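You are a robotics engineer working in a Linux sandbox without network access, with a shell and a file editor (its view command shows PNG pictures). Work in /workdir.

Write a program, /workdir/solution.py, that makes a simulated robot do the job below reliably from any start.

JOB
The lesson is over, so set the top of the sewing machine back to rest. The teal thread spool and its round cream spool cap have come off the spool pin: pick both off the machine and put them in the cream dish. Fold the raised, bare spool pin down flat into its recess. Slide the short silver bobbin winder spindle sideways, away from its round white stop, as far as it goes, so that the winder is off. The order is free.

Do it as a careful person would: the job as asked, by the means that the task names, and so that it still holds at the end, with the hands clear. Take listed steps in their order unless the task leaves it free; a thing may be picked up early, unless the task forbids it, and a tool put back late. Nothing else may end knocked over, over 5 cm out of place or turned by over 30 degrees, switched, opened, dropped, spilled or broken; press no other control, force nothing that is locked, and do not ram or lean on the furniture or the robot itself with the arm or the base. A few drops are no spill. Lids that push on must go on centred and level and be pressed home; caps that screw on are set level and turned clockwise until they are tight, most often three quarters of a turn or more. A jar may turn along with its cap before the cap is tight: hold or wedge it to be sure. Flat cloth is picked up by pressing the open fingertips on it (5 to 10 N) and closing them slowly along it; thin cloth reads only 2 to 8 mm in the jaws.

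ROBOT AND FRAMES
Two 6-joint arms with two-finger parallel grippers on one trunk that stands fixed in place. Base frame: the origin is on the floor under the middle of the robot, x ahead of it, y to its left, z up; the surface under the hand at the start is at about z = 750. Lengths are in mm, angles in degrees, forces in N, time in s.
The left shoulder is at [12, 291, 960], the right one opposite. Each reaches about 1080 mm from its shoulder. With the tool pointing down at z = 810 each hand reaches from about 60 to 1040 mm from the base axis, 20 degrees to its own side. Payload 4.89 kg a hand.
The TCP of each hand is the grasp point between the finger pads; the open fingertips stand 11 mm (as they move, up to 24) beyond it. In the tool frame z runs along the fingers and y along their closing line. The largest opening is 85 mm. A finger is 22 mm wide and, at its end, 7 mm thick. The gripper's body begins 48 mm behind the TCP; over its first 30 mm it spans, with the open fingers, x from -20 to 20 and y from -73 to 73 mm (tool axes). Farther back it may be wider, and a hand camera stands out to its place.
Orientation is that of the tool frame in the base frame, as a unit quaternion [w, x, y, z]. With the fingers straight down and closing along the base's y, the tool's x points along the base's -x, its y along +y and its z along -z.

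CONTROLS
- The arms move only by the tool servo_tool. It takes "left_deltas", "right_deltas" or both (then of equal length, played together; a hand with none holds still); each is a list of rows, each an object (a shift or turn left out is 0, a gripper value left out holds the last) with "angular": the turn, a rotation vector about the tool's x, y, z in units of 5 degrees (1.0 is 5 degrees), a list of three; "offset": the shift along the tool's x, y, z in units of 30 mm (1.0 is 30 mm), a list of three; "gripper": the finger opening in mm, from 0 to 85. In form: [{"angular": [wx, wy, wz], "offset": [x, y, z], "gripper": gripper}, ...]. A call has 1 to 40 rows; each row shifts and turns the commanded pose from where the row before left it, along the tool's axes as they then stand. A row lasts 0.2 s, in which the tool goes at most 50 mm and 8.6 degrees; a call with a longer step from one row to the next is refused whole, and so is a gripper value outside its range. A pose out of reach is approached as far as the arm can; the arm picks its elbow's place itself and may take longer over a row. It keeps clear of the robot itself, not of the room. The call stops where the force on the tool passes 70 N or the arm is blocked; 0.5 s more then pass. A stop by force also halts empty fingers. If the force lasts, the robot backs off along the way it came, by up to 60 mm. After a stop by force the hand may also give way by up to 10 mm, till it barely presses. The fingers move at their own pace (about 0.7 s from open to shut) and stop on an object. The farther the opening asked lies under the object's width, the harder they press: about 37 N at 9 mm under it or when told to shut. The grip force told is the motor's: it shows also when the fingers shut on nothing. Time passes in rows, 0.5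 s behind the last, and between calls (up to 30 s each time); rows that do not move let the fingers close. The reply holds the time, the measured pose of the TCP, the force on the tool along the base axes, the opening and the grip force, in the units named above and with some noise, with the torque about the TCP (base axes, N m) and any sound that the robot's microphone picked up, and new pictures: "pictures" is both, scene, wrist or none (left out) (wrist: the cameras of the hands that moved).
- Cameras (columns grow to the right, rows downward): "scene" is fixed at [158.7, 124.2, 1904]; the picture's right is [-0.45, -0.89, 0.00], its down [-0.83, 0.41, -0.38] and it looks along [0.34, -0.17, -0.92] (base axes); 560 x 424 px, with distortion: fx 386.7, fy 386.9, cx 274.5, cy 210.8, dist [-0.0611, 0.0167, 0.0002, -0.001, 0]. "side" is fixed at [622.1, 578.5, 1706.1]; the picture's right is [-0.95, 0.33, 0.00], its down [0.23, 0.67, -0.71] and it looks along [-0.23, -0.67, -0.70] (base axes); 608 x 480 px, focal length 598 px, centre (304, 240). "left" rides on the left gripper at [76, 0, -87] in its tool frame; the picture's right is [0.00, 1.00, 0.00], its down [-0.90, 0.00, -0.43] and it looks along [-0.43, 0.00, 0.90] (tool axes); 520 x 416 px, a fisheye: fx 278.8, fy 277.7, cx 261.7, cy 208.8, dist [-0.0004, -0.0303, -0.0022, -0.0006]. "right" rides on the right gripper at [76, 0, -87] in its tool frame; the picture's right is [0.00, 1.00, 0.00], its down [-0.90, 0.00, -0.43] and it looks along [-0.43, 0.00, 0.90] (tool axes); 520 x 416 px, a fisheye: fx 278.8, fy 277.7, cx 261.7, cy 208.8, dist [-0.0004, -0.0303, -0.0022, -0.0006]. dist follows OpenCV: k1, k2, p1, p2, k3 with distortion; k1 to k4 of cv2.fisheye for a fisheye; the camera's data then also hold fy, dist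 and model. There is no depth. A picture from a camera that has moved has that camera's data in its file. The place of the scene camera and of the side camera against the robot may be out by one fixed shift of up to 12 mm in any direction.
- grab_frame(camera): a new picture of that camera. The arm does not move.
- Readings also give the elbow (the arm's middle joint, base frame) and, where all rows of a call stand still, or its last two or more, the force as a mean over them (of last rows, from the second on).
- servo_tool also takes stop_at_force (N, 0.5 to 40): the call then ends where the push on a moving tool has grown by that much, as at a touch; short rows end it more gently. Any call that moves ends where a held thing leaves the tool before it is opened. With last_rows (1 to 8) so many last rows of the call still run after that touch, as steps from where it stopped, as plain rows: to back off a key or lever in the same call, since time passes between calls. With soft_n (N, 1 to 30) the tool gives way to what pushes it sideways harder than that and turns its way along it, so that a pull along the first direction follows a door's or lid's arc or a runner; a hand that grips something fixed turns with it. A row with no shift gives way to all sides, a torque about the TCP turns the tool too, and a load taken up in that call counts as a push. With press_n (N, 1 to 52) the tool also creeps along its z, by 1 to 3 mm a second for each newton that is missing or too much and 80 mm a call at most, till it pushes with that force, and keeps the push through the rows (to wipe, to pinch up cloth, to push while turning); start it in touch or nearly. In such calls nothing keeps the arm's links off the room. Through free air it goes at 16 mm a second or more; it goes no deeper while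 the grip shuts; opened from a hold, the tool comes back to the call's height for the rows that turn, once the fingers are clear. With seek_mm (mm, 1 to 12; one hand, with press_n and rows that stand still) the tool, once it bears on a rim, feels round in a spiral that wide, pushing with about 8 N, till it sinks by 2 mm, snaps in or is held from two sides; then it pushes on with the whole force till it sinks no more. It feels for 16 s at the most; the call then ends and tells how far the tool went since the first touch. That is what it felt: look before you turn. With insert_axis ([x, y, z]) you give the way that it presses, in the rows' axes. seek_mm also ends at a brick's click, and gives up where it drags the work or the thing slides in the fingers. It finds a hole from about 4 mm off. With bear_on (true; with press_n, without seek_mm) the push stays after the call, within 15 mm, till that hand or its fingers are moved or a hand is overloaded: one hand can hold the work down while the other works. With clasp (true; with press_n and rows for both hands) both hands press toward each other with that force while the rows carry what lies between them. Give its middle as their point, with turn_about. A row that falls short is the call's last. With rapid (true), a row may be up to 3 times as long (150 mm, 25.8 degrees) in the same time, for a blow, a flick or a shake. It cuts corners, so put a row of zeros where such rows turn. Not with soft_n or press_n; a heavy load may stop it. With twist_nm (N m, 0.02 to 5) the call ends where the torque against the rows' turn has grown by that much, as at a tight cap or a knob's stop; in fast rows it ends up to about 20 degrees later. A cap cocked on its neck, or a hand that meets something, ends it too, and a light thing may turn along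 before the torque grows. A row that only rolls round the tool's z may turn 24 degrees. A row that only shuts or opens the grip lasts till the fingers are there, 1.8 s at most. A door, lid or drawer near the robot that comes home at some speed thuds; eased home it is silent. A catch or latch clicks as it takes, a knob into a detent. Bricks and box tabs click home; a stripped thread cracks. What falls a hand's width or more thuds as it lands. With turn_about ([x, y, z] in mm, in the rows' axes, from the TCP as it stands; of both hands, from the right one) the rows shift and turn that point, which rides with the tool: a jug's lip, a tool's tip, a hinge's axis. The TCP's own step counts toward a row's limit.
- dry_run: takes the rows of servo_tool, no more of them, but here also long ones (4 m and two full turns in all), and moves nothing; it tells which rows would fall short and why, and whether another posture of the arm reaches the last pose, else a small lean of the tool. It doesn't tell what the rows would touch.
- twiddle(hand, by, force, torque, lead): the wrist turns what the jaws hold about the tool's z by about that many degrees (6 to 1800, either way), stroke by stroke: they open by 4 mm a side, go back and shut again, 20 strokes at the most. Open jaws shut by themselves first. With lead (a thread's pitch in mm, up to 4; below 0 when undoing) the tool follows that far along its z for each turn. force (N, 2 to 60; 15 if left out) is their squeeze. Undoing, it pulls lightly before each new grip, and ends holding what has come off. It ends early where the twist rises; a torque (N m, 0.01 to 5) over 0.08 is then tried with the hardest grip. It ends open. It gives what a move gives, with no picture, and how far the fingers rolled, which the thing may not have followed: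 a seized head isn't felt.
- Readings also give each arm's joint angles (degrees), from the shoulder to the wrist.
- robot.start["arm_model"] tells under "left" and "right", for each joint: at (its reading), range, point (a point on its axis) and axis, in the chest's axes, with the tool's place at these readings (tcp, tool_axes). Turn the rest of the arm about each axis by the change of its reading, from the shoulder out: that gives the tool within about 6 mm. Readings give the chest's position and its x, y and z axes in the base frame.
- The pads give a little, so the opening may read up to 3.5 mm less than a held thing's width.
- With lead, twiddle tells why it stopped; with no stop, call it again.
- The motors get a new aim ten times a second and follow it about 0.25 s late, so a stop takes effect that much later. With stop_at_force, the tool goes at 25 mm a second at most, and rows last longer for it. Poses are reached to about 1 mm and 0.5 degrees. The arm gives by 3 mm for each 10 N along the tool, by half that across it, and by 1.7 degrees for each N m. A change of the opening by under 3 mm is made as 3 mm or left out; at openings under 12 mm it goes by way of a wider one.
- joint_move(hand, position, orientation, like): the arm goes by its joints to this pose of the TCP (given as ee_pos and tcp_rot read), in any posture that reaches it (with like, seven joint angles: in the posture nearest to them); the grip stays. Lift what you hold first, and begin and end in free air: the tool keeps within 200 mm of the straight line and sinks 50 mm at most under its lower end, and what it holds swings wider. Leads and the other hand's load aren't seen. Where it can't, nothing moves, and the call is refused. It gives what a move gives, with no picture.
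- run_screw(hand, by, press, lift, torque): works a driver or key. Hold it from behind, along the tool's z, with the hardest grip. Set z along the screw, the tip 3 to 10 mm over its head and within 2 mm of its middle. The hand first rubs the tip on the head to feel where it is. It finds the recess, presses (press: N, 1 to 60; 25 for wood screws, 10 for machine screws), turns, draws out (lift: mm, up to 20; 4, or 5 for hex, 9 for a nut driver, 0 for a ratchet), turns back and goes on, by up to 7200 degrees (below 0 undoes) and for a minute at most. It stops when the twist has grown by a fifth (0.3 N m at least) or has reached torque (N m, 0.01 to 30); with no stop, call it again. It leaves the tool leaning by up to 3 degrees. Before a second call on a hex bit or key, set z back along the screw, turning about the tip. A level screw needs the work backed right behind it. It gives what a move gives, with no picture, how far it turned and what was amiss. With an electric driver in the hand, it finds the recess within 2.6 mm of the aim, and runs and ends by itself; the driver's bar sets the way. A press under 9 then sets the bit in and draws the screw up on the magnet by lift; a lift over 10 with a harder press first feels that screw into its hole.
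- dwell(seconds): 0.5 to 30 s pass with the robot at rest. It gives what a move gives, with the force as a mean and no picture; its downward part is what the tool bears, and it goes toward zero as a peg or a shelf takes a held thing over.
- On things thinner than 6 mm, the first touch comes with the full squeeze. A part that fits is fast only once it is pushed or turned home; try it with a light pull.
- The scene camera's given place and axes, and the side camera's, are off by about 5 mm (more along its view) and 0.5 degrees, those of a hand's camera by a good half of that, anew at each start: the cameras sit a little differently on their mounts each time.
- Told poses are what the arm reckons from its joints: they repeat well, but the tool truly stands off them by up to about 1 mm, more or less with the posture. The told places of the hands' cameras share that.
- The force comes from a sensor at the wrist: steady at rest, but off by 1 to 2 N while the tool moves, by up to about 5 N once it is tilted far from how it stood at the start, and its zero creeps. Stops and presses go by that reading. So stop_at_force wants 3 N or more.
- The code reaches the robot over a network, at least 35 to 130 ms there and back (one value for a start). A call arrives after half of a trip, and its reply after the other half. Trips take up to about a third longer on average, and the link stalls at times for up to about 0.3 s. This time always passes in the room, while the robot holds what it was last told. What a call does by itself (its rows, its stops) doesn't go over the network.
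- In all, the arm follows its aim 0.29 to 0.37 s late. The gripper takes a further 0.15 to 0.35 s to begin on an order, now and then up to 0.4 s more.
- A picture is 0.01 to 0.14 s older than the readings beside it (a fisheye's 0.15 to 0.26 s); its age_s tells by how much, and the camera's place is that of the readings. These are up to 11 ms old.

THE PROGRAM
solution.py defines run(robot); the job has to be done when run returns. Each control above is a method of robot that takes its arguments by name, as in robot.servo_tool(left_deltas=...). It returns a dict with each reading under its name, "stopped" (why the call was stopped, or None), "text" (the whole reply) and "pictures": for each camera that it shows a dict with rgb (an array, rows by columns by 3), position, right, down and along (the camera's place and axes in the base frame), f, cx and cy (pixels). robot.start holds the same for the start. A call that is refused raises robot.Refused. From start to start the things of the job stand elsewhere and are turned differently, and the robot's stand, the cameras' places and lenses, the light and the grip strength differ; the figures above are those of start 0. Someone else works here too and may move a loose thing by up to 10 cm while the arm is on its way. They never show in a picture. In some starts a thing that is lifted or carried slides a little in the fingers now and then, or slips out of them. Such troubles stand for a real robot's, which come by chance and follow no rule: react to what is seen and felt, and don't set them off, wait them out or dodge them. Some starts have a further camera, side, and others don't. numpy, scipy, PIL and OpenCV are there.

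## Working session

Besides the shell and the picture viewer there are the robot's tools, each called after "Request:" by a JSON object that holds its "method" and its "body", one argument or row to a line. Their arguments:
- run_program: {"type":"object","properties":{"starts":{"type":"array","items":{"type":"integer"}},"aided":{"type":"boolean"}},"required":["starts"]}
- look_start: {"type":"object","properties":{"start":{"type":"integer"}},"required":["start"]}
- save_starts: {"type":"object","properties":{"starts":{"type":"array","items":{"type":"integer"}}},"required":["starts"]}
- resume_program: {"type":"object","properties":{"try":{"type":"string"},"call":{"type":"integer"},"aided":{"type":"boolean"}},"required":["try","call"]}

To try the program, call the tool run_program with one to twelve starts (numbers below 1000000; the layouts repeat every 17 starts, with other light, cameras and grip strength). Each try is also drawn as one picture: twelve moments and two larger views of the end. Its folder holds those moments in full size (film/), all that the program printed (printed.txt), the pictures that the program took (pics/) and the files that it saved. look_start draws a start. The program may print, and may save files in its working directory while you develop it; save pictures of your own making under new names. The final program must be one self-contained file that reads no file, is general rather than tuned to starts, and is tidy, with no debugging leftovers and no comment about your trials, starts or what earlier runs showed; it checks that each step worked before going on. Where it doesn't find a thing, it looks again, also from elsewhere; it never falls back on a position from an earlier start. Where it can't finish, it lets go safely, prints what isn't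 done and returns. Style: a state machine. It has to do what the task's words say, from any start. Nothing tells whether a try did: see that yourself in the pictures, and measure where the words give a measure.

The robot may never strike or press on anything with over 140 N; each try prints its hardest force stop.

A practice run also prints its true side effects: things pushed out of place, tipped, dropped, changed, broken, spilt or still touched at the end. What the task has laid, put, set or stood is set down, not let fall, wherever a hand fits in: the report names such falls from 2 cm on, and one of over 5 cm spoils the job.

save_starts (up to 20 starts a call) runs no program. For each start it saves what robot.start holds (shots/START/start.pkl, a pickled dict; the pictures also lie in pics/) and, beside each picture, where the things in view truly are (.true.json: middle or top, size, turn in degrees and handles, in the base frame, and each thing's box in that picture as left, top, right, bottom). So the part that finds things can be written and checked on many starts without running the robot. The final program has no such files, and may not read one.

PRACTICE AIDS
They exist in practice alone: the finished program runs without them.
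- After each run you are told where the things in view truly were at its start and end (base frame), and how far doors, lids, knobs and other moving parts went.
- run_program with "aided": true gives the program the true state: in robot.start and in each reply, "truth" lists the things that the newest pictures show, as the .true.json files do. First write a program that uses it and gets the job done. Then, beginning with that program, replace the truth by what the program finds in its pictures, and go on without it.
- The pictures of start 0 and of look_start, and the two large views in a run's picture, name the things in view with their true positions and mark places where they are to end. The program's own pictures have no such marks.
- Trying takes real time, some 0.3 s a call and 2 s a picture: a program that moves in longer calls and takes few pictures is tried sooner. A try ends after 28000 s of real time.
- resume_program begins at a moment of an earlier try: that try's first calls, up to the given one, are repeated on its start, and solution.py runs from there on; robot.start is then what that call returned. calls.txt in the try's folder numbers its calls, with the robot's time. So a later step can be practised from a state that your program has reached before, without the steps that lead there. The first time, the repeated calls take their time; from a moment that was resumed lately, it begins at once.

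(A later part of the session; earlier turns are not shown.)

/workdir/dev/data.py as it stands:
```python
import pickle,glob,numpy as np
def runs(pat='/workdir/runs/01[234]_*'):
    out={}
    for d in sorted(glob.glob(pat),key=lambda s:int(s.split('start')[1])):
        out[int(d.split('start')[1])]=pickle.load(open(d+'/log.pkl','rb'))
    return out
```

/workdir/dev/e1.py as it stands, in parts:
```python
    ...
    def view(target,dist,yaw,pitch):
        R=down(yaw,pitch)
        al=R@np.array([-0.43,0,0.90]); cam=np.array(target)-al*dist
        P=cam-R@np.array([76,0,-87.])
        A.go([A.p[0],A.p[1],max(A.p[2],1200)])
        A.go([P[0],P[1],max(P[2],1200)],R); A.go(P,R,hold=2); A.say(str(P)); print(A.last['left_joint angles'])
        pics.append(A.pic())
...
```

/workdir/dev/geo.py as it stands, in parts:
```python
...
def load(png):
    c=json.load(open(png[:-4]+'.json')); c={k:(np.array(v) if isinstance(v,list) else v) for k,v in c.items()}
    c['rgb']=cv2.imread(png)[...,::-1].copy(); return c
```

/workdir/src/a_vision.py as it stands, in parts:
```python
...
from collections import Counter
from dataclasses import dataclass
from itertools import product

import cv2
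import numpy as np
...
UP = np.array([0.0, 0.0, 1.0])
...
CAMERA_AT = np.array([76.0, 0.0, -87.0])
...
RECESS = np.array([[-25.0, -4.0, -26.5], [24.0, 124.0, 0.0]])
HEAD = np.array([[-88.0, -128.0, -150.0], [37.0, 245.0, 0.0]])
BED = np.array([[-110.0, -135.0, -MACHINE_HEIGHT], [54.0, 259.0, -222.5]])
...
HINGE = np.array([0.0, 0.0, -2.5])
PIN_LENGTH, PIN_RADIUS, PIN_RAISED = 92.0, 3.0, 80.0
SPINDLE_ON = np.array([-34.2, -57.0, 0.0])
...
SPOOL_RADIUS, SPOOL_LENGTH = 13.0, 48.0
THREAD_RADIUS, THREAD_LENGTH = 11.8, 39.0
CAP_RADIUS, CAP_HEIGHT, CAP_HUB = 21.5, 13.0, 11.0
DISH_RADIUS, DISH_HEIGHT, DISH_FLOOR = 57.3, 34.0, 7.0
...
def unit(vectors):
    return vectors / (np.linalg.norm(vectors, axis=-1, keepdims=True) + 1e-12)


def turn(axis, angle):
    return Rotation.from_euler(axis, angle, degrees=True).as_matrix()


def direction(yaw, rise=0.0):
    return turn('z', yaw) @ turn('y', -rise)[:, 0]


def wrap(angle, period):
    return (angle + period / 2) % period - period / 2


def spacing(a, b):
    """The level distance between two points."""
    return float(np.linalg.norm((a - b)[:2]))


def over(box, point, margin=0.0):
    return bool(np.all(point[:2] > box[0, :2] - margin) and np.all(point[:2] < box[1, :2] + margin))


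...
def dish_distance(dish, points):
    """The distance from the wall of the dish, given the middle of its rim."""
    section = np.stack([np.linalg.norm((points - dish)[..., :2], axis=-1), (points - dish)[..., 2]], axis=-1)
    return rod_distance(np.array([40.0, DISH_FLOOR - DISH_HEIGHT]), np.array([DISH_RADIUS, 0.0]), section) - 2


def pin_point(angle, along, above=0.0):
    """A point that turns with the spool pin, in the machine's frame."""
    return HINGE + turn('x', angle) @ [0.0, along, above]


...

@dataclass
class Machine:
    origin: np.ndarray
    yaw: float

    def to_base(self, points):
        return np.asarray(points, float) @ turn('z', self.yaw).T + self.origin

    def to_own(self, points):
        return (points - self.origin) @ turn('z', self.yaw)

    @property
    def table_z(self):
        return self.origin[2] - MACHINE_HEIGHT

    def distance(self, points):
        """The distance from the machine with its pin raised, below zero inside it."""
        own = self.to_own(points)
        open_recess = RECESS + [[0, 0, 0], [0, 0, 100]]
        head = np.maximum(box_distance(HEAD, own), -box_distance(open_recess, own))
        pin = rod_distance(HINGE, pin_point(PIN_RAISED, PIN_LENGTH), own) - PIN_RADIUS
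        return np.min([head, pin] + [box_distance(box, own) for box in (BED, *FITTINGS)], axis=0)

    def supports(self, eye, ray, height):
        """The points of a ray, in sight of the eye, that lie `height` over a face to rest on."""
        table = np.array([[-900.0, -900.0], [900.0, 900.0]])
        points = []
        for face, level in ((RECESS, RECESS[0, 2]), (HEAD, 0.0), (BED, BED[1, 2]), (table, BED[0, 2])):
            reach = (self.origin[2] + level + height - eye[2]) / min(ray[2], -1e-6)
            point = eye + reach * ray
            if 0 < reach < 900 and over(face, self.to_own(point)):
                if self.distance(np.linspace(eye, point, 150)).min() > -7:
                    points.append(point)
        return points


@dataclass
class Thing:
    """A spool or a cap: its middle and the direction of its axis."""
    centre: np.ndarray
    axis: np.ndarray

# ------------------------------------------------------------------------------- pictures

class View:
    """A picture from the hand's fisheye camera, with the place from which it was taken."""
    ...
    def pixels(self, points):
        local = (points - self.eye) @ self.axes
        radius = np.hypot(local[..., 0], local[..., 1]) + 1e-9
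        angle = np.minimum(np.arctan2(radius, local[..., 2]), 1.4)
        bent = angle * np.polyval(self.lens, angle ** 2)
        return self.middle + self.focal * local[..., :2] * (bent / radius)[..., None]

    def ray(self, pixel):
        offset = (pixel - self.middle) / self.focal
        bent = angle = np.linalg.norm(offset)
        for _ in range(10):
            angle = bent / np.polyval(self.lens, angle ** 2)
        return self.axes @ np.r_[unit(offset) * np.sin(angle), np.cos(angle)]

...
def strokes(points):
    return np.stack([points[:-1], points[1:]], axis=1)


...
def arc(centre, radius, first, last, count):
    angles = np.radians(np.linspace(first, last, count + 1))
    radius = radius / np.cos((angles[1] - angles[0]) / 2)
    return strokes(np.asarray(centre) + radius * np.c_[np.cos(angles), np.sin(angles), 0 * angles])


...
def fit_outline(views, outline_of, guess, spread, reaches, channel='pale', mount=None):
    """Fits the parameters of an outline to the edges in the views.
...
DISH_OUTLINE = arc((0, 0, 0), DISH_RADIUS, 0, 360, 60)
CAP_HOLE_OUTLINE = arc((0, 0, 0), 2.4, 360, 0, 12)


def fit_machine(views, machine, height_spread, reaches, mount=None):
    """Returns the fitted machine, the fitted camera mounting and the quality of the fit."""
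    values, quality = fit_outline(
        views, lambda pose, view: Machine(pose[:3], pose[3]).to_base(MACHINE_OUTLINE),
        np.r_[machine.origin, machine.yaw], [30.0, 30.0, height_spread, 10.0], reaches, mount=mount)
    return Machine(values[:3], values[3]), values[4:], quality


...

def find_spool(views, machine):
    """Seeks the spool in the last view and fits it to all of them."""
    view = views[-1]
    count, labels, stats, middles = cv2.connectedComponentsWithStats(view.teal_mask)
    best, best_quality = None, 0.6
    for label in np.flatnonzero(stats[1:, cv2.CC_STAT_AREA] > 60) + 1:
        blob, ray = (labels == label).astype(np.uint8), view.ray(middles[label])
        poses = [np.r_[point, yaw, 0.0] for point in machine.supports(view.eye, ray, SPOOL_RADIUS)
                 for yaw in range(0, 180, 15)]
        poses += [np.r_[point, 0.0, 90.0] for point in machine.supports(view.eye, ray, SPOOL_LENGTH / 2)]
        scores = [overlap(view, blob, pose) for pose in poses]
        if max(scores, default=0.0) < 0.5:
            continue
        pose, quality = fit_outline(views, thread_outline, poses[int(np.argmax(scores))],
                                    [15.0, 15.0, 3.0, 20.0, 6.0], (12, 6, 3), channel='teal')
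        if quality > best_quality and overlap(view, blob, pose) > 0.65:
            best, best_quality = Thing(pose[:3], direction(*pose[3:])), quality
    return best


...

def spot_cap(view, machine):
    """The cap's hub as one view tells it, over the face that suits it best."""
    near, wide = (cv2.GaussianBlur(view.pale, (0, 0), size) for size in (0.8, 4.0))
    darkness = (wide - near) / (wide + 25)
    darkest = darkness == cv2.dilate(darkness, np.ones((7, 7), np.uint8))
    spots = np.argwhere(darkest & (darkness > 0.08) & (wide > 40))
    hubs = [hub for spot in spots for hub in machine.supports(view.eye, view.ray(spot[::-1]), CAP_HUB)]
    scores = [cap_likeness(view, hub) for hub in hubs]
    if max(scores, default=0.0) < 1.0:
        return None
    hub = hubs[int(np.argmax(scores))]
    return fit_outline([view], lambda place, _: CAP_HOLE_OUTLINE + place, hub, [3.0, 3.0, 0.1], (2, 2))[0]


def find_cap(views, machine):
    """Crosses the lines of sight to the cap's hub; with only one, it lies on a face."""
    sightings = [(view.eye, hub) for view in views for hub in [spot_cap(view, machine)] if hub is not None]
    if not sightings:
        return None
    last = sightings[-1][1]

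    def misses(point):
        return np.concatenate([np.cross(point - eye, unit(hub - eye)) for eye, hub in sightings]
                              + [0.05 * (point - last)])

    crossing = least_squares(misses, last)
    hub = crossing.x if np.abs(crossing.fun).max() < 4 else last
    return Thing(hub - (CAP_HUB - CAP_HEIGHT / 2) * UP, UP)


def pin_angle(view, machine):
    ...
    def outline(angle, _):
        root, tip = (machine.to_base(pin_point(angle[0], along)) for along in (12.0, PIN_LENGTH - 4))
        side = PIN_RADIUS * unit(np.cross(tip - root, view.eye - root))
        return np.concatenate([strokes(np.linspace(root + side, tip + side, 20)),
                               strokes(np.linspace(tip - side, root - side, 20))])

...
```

View /workdir/start0/pics/000_side.png

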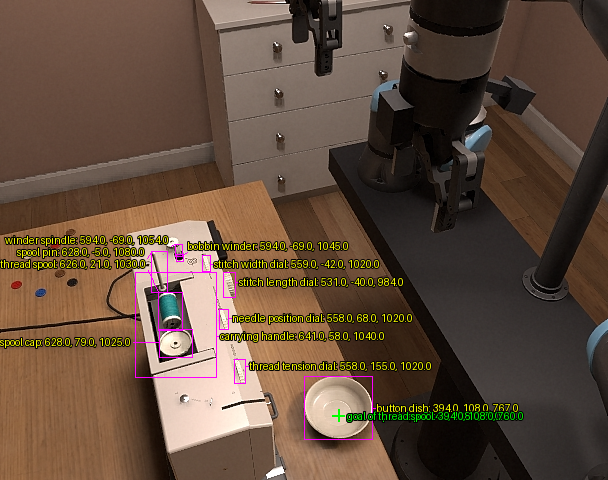

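```bash
cd /workdir && cat > dev/t12.py <<'E'
import sys; sys.path[:0]=['/workdir/dev','/workdir/src']
from data import *; from a_vision import *
R=runs(); cal=pickle.load(open('/workdir/dev/cal2.pkl','rb'))
rows=[]
for s in (8,13,4):
    L=R[s]; o,yaw,mount=cal[s]; m=Machine(o,yaw); row=[]
    for lab in ('pin done','end'):
        l=[l for l in L if l[0]==lab][0]; v=View(l[1],l[4],mount); m2,_,q=fit_machine([v],m,0.3,(4,3))
        c=v.pixels(m2.to_base(pin_point(0,45))).astype(int)
        im=cv2.resize(l[1]['rgb'],None,fx=3,fy=3,interpolation=cv2.INTER_CUBIC)
        for a in (12,88):
            p=v.pixels(m2.to_base(pin_point(0,a)))*3+1; cv2.circle(im,tuple(p.astype(int)),2,(255,0,0),-1)
        im=cv2.copyMakeBorder(im,400,400,400,400,cv2.BORDER_CONSTANT)
        row.append(im[400+3*c[1]-170:400+3*c[1]+170,400+3*c[0]-350:400+3*c[0]+350])
    rows.append(np.hstack(row))
cv2.imwrite('dev/v.png',np.vstack(rows)[...,::-1])
E
python dev/t12.py
```

```text
(no output)
```

View /workdir/dev/v.png

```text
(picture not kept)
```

```bash
cd /workdir && cat > dev/t13.py <<'E'
import sys; sys.path[:0]=['/workdir/dev','/workdir/src']
from data import *; from a_vision import *
np.set_printoptions(precision=2,suppress=True,linewidth=220)
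R=runs(); cal=pickle.load(open('/workdir/dev/cal2.pkl','rb'))
for s,L in R.items():
    o,yaw,mount=cal[s]; m=Machine(o,yaw); out=[]
    for lab in ('pin done','end'):
        l=[l for l in L if l[0]==lab][0]; v=View(l[1],l[4],mount); m2,_,q=fit_machine([v],m,0.3,(4,3))
        def outline(p,view):
            root, tip = (m2.to_base(pin_point(p[0], along)+[p[2],0,0]) for along in (12.0, PIN_LENGTH - 4))
            side = p[1] * unit(np.cross(tip - root, view.eye - root))
            return np.concatenate([strokes(np.linspace(root + side, tip + side, 20)),strokes(np.linspace(tip - side, root - side, 20))])
        out.append(fit_outline([v],outline,[0,2.5,0],[20,2,3],(4,3)))
    print(s,out[0][0],'%.2f'%out[0][1],out[1][0],'%.2f'%out[1][1],l[2]['spool pin']['now'])
E
python dev/t13.py
```

```text
1 [-0.04  1.77 -0.29] 1.00 [0.   3.13 1.76] 1.00 -0.0
2 [ 0.09  1.89 -0.07] 1.00 [-0.47  2.92  1.78] 1.00 -0.0
3 [ 0.46  1.76 -0.22] 1.00 [-0.18  2.77  1.44] 1.00 -0.0
4 [ 0.16  1.67 -0.24] 1.00 [0.41 3.41 1.32] 0.97 -0.0
5 [-0.37  1.62  0.16] 1.00 [-0.8   2.16  1.  ] 0.92 -0.0
6 [ 0.02  1.82 -0.29] 1.00 [-0.13  2.8   1.3 ] 1.00 -0.0
7 [ 0.3   1.88 -0.35] 1.00 [-0.23  2.96  1.53] 0.89 -0.0
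8 [ 0.32  1.94 -0.  ] 1.00 [ 1.1   2.18 -0.06] 1.00 -0.0
9 [ 0.57  2.08 -0.26] 1.00 [-0.12  3.13  1.44] 0.97 -0.0
10 [-0.04  1.9  -0.29] 1.00 [-0.25  3.27  1.2 ] 1.00 -0.0
11 [0.33 1.91 0.  ] 1.00 [0.3  2.89 1.51] 1.00 -0.0
12 [-0.07  1.87 -0.34] 1.00 [-0.43  3.    1.62] 0.97 -0.0
13 [ 0.5   1.75 -0.28] 1.00 [-0.31  2.07  0.45] 0.87 -0.0
14 [ 0.54  1.76 -0.37] 1.00 [-0.48  2.87  1.36] 1.00 -0.0
15 [ 1.04  1.81 -0.29] 1.00 [-0.64  2.13  0.95] 0.79 -0.0
16 [ 0.47  1.79 -0.37] 1.00 [-0.53  2.99  1.88] 0.92 -0.0
17 [ 1.17  1.75 -0.6 ] 1.00 [-0.09  2.08  0.14] 0.71 -0.0
```

```bash
cd /workdir && python - <<'E'
p='src/a_vision.py'; s=open(p).read()
def rep(a,b):
    global s
    assert s.count(a)==1,(s.count(a),a)
    s=s.replace(a,b)
rep("""from dataclasses import dataclass
from itertools import product
""","""from dataclasses import dataclass
from enum import Enum, auto
from itertools import product
""")
rep("PIN_LENGTH, PIN_RADIUS, PIN_RAISED = 92.0, 3.0, 80.0","PIN_LENGTH, PIN_RADIUS, PIN_RAISED = 92.0, 2.5, 80.0")
rep("""def wrap(angle, period):""","""def heading(vector):
    return np.degrees(np.arctan2(vector[1], vector[0]))


def wrap(angle, period):""")
a=s.index("    def supports(self, eye, ray, height):"); b=s.index("# ------------------------------------------------------------------------------- pictures")
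s=s[:a].rstrip('\n')+'''


@dataclass
class Thing:
    """A spool or a cap: its middle, the direction of its axis and half of its height as it lies."""
    centre: np.ndarray
    axis: np.ndarray
    half_height: float

    @property
    def upright(self):
        return abs(self.axis[2]) > 0.7


@dataclass
class Scene:
    """The machine, and the middle of the dish's rim."""
    machine: Machine = None
    dish: np.ndarray = None

    def distance(self, points):
        table = points[..., 2] - self.machine.table_z
        return np.min([self.machine.distance(points), dish_distance(self.dish, points), table], axis=0)

    def on_top(self, point):
        own = self.machine.to_own(point)
        return over(HEAD, own) and own[2] > HEAD[0, 2]

    def in_recess(self, point):
        return self.on_top(point) and over(RECESS, self.machine.to_own(point))

    def in_dish(self, point):
        return spacing(point, self.dish) < DISH_RADIUS - 15 and point[2] < self.dish[2] + 10

    def below(self, point):
        """The point under this one on the nearest face."""
        if self.on_top(point):
            level = RECESS[0, 2] if self.in_recess(point) else 0.0
        elif over(BED, self.machine.to_own(point)):
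            level = BED[1, 2]
        else:
            level = BED[0, 2] + (DISH_FLOOR if spacing(point, self.dish) < DISH_RADIUS else 0.0)
        return np.r_[point[:2], self.machine.origin[2] + level]

    def resting_points(self, eye, ray, height):
        """The points of a ray, in sight of the eye, that lie `height` over the face under them."""
        levels = np.array([0.0, RECESS[0, 2], BED[1, 2], BED[0, 2] + DISH_FLOOR, BED[0, 2]])
        reaches = (self.machine.origin[2] + levels + height - eye[2]) / min(ray[2], -1e-6)
        points = [eye + reach * ray for reach in reaches if 0 < reach < 900]
        return [point for point in points if abs(point[2] - self.below(point)[2] - height) < 1
                and self.machine.distance(np.linspace(eye, point, 150)).min() > -7]

    def thing_at(self, centre, axis, half_height):
        """A thing that seems to be within a few mm of the face under it rests on that face."""
        resting = self.below(centre) + half_height * UP
        return Thing(resting if abs(resting[2] - centre[2]) < 4 else centre, axis, half_height)


'''+s[b:]
rep("def find_spool(views, machine):","def find_spool(views, scene):")
rep("machine.supports(view.eye, ray, SPOOL_RADIUS)","scene.resting_points(view.eye, ray, SPOOL_RADIUS)")
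rep("""        poses += [np.r_[point, 0.0, 90.0] for point in machine.supports(view.eye, ray, SPOOL_LENGTH / 2)]""",
"""        poses += [np.r_[point, 0.0, 90.0] for point in scene.resting_points(view.eye, ray, SPOOL_LENGTH / 2)]""")
rep("""            best, best_quality = Thing(pose[:3], direction(*pose[3:])), quality
""","""            half_height = SPOOL_LENGTH / 2 if abs(pose[4]) > 45 else SPOOL_RADIUS
            best, best_quality = scene.thing_at(pose[:3], direction(*pose[3:]), half_height), quality
""")
rep("count, labels, stats, middles =","_, labels, stats, middles =")
rep("def spot_cap(view, machine):","def spot_cap(view, scene):")
rep("machine.supports(view.eye, view.ray(spot[::-1]), CAP_HUB)","scene.resting_points(view.eye, view.ray(spot[::-1]), CAP_HUB)")
rep("def find_cap(views, machine):","def find_cap(views, scene):")
rep("[spot_cap(view, machine)]","[spot_cap(view, scene)]")
rep("return Thing(hub - (CAP_HUB - CAP_HEIGHT / 2) * UP, UP)","return scene.thing_at(hub - (CAP_HUB - CAP_HEIGHT / 2) * UP, UP, CAP_HEIGHT / 2)")
rep("side = PIN_RADIUS * unit(np.cross(tip - root, view.eye - root))","side = PIN_LIT_RADIUS * unit(np.cross(tip - root, view.eye - root))")
rep("CAP_HOLE_OUTLINE = arc((0, 0, 0), 2.4, 360, 0, 12)\n","CAP_HOLE_OUTLINE = arc((0, 0, 0), 2.4, 360, 0, 12)\nPIN_LIT_RADIUS = 1.8\n")
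open(p,'w').write(s)
E
cat > src/b_job.py <<'E'


# ------------------------------------------------------------------------ planning a grasp

# A finger's half width and its thickness, by the distance from its tip.
FINGER_SHAPE = np.array([[0.0, 11.0, 6.5], [6.5, 11.0, 6.5], [7.0, 11.3, 13.0], [36.0, 11.3, 13.5],
                         [48.0, 13.6, 30.0], [80.0, 18.0, 36.0], [100.0, 20.0, 39.0]])
CRUISE = 115.0          # fingertips over the machine's top, clear of the raised pin
STAND_OFF = 110.0       # where an approach along the fingers begins
LIFT = 28.0             # straight up, out of the recess
PLAY, PINCH = 10.0, 6.0     # the opening over a thing's width before the grip, and under it after


def tool_axes(yaw, pitch=0.0):
    """Fingers down, closing along y at yaw 0. A pitch below 0 leans the hand to its camera's side."""
    return turn('z', yaw) @ np.diag([-1.0, 1.0, -1.0]) @ turn('y', pitch)


def hand_points(opening):
    """Points on the fingers, palm, wrist and camera, in the tool's axes from between the fingertips."""
    back = np.r_[0:7:3, 7:100:4]
    half_width, thickness = (np.interp(back, FINGER_SHAPE[:, 0], FINGER_SHAPE[:, k]) for k in (1, 2))
    shares = np.linspace(0, 1, 5)
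    fingers = [np.c_[(2 * across - 1) * half_width, side * (opening / 2 + out * thickness), -back]
               for across, out, side in product(shares, shares, (-1, 1))]
    palm = np.array(list(product(np.linspace(-20, 20, 9), np.linspace(-40, 40, 17), [-60.0])))
    ring = np.array([direction(yaw) for yaw in range(0, 360, 30)])
    wrist = [48 * ring - height * UP for height in range(110, 330, 30)]
    camera = [CAMERA_AT + 25 * ring - height * UP for height in (0, 25, 50)]
    return np.concatenate([*fingers, palm, *wrist, *camera])


@dataclass
class Grasp:
    tip: np.ndarray
    yaw: float
    pitch: float
    width: float
    thing: Thing

    @property
    def axes(self):
        return tool_axes(self.yaw, self.pitch)

    def clearance(self, scene, tips):
        """The least gap round the open hand at these places, not counting a touch on the floor."""
        points = hand_points(self.width + PLAY) @ self.axes.T + 2.5 * UP
        return scene.distance(np.reshape(tips, (-1, 1, 3)) + points).min()

    def way(self, scene):
        """The places that the hand passes on its way in and out."""
        start = self.tip - STAND_OFF * self.axes[:, 2]
        above = np.r_[start[:2], scene.machine.origin[2] + CRUISE]
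        corners = np.array([above, start, self.tip, self.tip + LIFT * UP, start + LIFT * UP])
        return np.linspace(corners[:-1], corners[1:], 12)


def ways_to_hold(name, thing):
    """The hand's yaw, the width between the jaws, and the tips' height over the thing's middle."""
    if name == 'cap':
        return [(yaw, 2 * CAP_RADIUS, -2.5) for yaw in range(-90, 91, 15)]
    if thing.upright:
        return [(yaw, 2 * THREAD_RADIUS, 0.0) for yaw in range(-90, 91, 15)]
    yaw = heading(thing.axis)
    by_ends = [(wrap(yaw + 90, 180) + slack, SPOOL_LENGTH, 2.0) for slack in (0, -5, 5)]
    return by_ends + [(wrap(yaw, 180), 2 * THREAD_RADIUS, -4.0)]


def plan_grasp(name, thing, scene):
    """The plainest grasp that has room all the way in and out; None if there is none."""
    rated = []
    for (yaw, width, height), pitch, offset in product(ways_to_hold(name, thing), (-20, -25, -35, -45),
                                                       (0, -2, 2, -4, 4, -6, 6)):
        grasp = Grasp(thing.centre + offset * direction(yaw) + height * UP, yaw, pitch, width, thing)
        awkwardness = 0.01 * abs(yaw) + 0.05 * abs(pitch) + 0.15 * abs(offset)
        gap = grasp.clearance(scene, grasp.tip)
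        if gap > 1.0:
            rated.append((min(gap, 2.5) - awkwardness, grasp))
    rated.sort(key=lambda entry: -entry[0])
    return next((grasp for _, grasp in rated[:40] if grasp.clearance(scene, grasp.way(scene)) > 1.0), None)
E
cat src/a_vision.py src/b_job.py > dev/cur.py
cat > dev/t14.py <<'E'
import sys,time; sys.path[:0]=['/workdir/dev']
from cur import *
sc=Scene(Machine(np.array([678,0,1044.5]),0.0),np.array([450,100,784.]))
def show(g):
    if g is None: return '      --       '
    return '%4.0f/%3d/%2.0f/%3.1f'%(g.yaw,g.pitch,(g.tip-g.thing.centre)@direction(g.yaw),g.clearance(sc,g.way(sc)))
t=time.time()
for v in (33,42,46,49,52,56,62,70,76,80,90):
    print('spool',v,' | '.join(show(plan_grasp('spool',sc.thing_at(sc.machine.to_base([u,v,-13.5]),np.array([0,1.,0]),13),sc)) for u in (-12,-8,-4,0,4,8)))
for v in (30,50,60,66,70,74,78,82,86,91,100):
    print('cap',v,' | '.join(show(plan_grasp('cap',sc.thing_at(sc.machine.to_base([u,v,-20]),UP,6.5),sc)) for u in (-3,-1,1,3)))
print(time.time()-t)
E
python dev/t14.py; head -40 runs/014_start10/msg.txt | grep -v '#' | cut -c1-150
```

```text
spool 33       --        |       --        |       --        |       --        |       --        |       --       
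spool 42       --        |       --        |       --        |       --        |       --        |       --       
spool 46       --        |       --        |       --        |       --        |       --        |       --       
spool 49       --        |       --        |       --        |       --        |       --        |       --       
spool 52    0/-20/ 4/1.3 |    0/-20/ 0/1.3 |   -5/-20/-2/1.0 |   -5/-20/-4/1.1 |   -5/-25/-6/1.1 |       --       
spool 56    0/-20/ 6/3.1 |    0/-20/ 2/3.1 |    0/-20/ 0/2.8 |   -5/-20/ 0/2.7 |   -5/-25/ 0/2.5 |   -5/-25/-2/1.3
spool 62    0/-20/ 6/3.1 |    0/-20/ 2/3.1 |    0/-20/ 0/4.3 |   -5/-20/ 0/4.9 |   -5/-25/ 0/4.7 |   -5/-25/-2/2.7
spool 70    0/-20/ 6/3.1 |    0/-20/ 2/3.1 |    0/-20/ 0/4.6 |   -5/-20/ 0/5.0 |   -5/-20/ 0/2.0 |   -5/-25/ 0/2.3
spool 76    0/-20/ 6/3.1 |    0/-20/ 2/3.1 |    0/-20/ 0/4.6 |    0/-20/ 0/2.9 |   -5/-20/ 0/4.2 |   -5/-25/ 0/3.0
spool 80    0/-20/ 6/1.9 |    0/-20/ 2/1.9 |    0/-20/ 0/1.9 |    0/-20/ 0/1.9 |    0/-20/ 0/1.5 |    0/-25/ 0/1.9
spool 90       --        |       --        |       --        |       --        |       --        |       --       
cap 30       --        |       --        |       --        |       --       
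cap 50    0/-25/ 2/1.3 |    0/-25/ 0/1.3 |    0/-25/-2/1.3 |    0/-25/-4/1.3
cap 60    0/-20/ 0/2.1 |    0/-20/ 0/1.4 |    0/-20/-2/1.4 |    0/-25/ 0/1.3
cap 66    0/-20/ 2/2.0 |    0/-20/ 0/2.0 |    0/-20/-2/2.0 |    0/-20/-4/2.0
cap 70    0/-20/ 2/2.7 |    0/-20/ 0/2.7 |    0/-20/ 0/1.2 |    0/-20/-2/1.2
cap 74    0/-20/ 2/2.7 |    0/-20/ 0/2.7 |    0/-20/ 0/2.7 |    0/-20/ 0/1.6
cap 78    0/-20/ 2/2.7 |    0/-20/ 0/2.7 |    0/-20/ 0/2.7 |    0/-20/ 0/2.7
cap 82    0/-20/ 0/2.1 |    0/-20/ 0/2.2 |    0/-20/ 0/2.2 |    0/-20/ 0/2.2
cap 86       --        |       --        |       --        |       --       
cap 91       --        |       --        |       --        |       --       
cap 100       --        |       --        |       --        |       --       
72.55535554885864
on [ 725.8   12.  1042.6] [-0.2 -0.4  1.1] 14.7 1.0 stopped in row 9 (left hand): the force on the tool changed by as much
drag [ 722.3   35.  1042.4] [ 0.1 -2.8  4. ] 14.7 1.4 
down [ 724.    39.6 1035. ] [-0.6 -0.5  2.1] 57.3 0.0 
grip [ 724.7   39.8 1033.1] [-0.2 -0.2  0.5] 48.0 24.4 
lift [ 693.4   40.3 1108.1] [ 0.1 -0.3  0.4] 48.0 24.0 
set [509.4 -20.5 771.8] [-0.7 -0.3 -0.2] 48.0 24.1 stopped in row 11 (left hand): the force on the tool changed by as muc
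on [ 727.5   78.9 1034.2] [-0.2  0.   1.4] 14.1 0.3 stopped in row 9 (left hand): the force on the tool changed by as much
drag [ 723.8   56.5 1034.2] [-0.2  2.2  4.2] 14.1 0.1 
down [ 727.2   66.4 1023.6] [-0.3 -0.4  0.4] 55.2 0.1 
grip [ 728.    66.2 1022.6] [-0.2 -0.5  0.8] 42.9 24.3 
lift [ 705.5   66.  1111.4] [-0.1 -0.3  0.3] 42.9 23.8 
set [494.7 -20.4 768.3] [0.6 0.1 1.3] 42.9 24.4 stopped in row 9 (left hand): the force on the tool changed by as much
arc 80 [ 727.8  -10.6 1121.6] [-0.1 -8.5  0.5] 0.0 28.9 
arc 64 [ 727.8   13.4 1115. ] [ 0.6 -9.6 -0.5] 0.0 29.2 
arc 48 [ 727.7   32.1 1105. ] [ 0.5 -9.5  2. ] 0.0 28.8 
arc 32 [ 727.8   48.7 1088.9] [-1.  -9.2  4.2] 0.0 28.9 
arc 16 [ 727.7   59.7 1068.4] [-1.3 -3.8  8.7] 0.0 29.0 
arc 0 [ 728.3   63.7 1046.3] [-2.   2.3  9.7] 0.0 30.9 
flat [ 728.7   64.  1043. ] [-2.   2.  13.4] 0.0 31.3 
```

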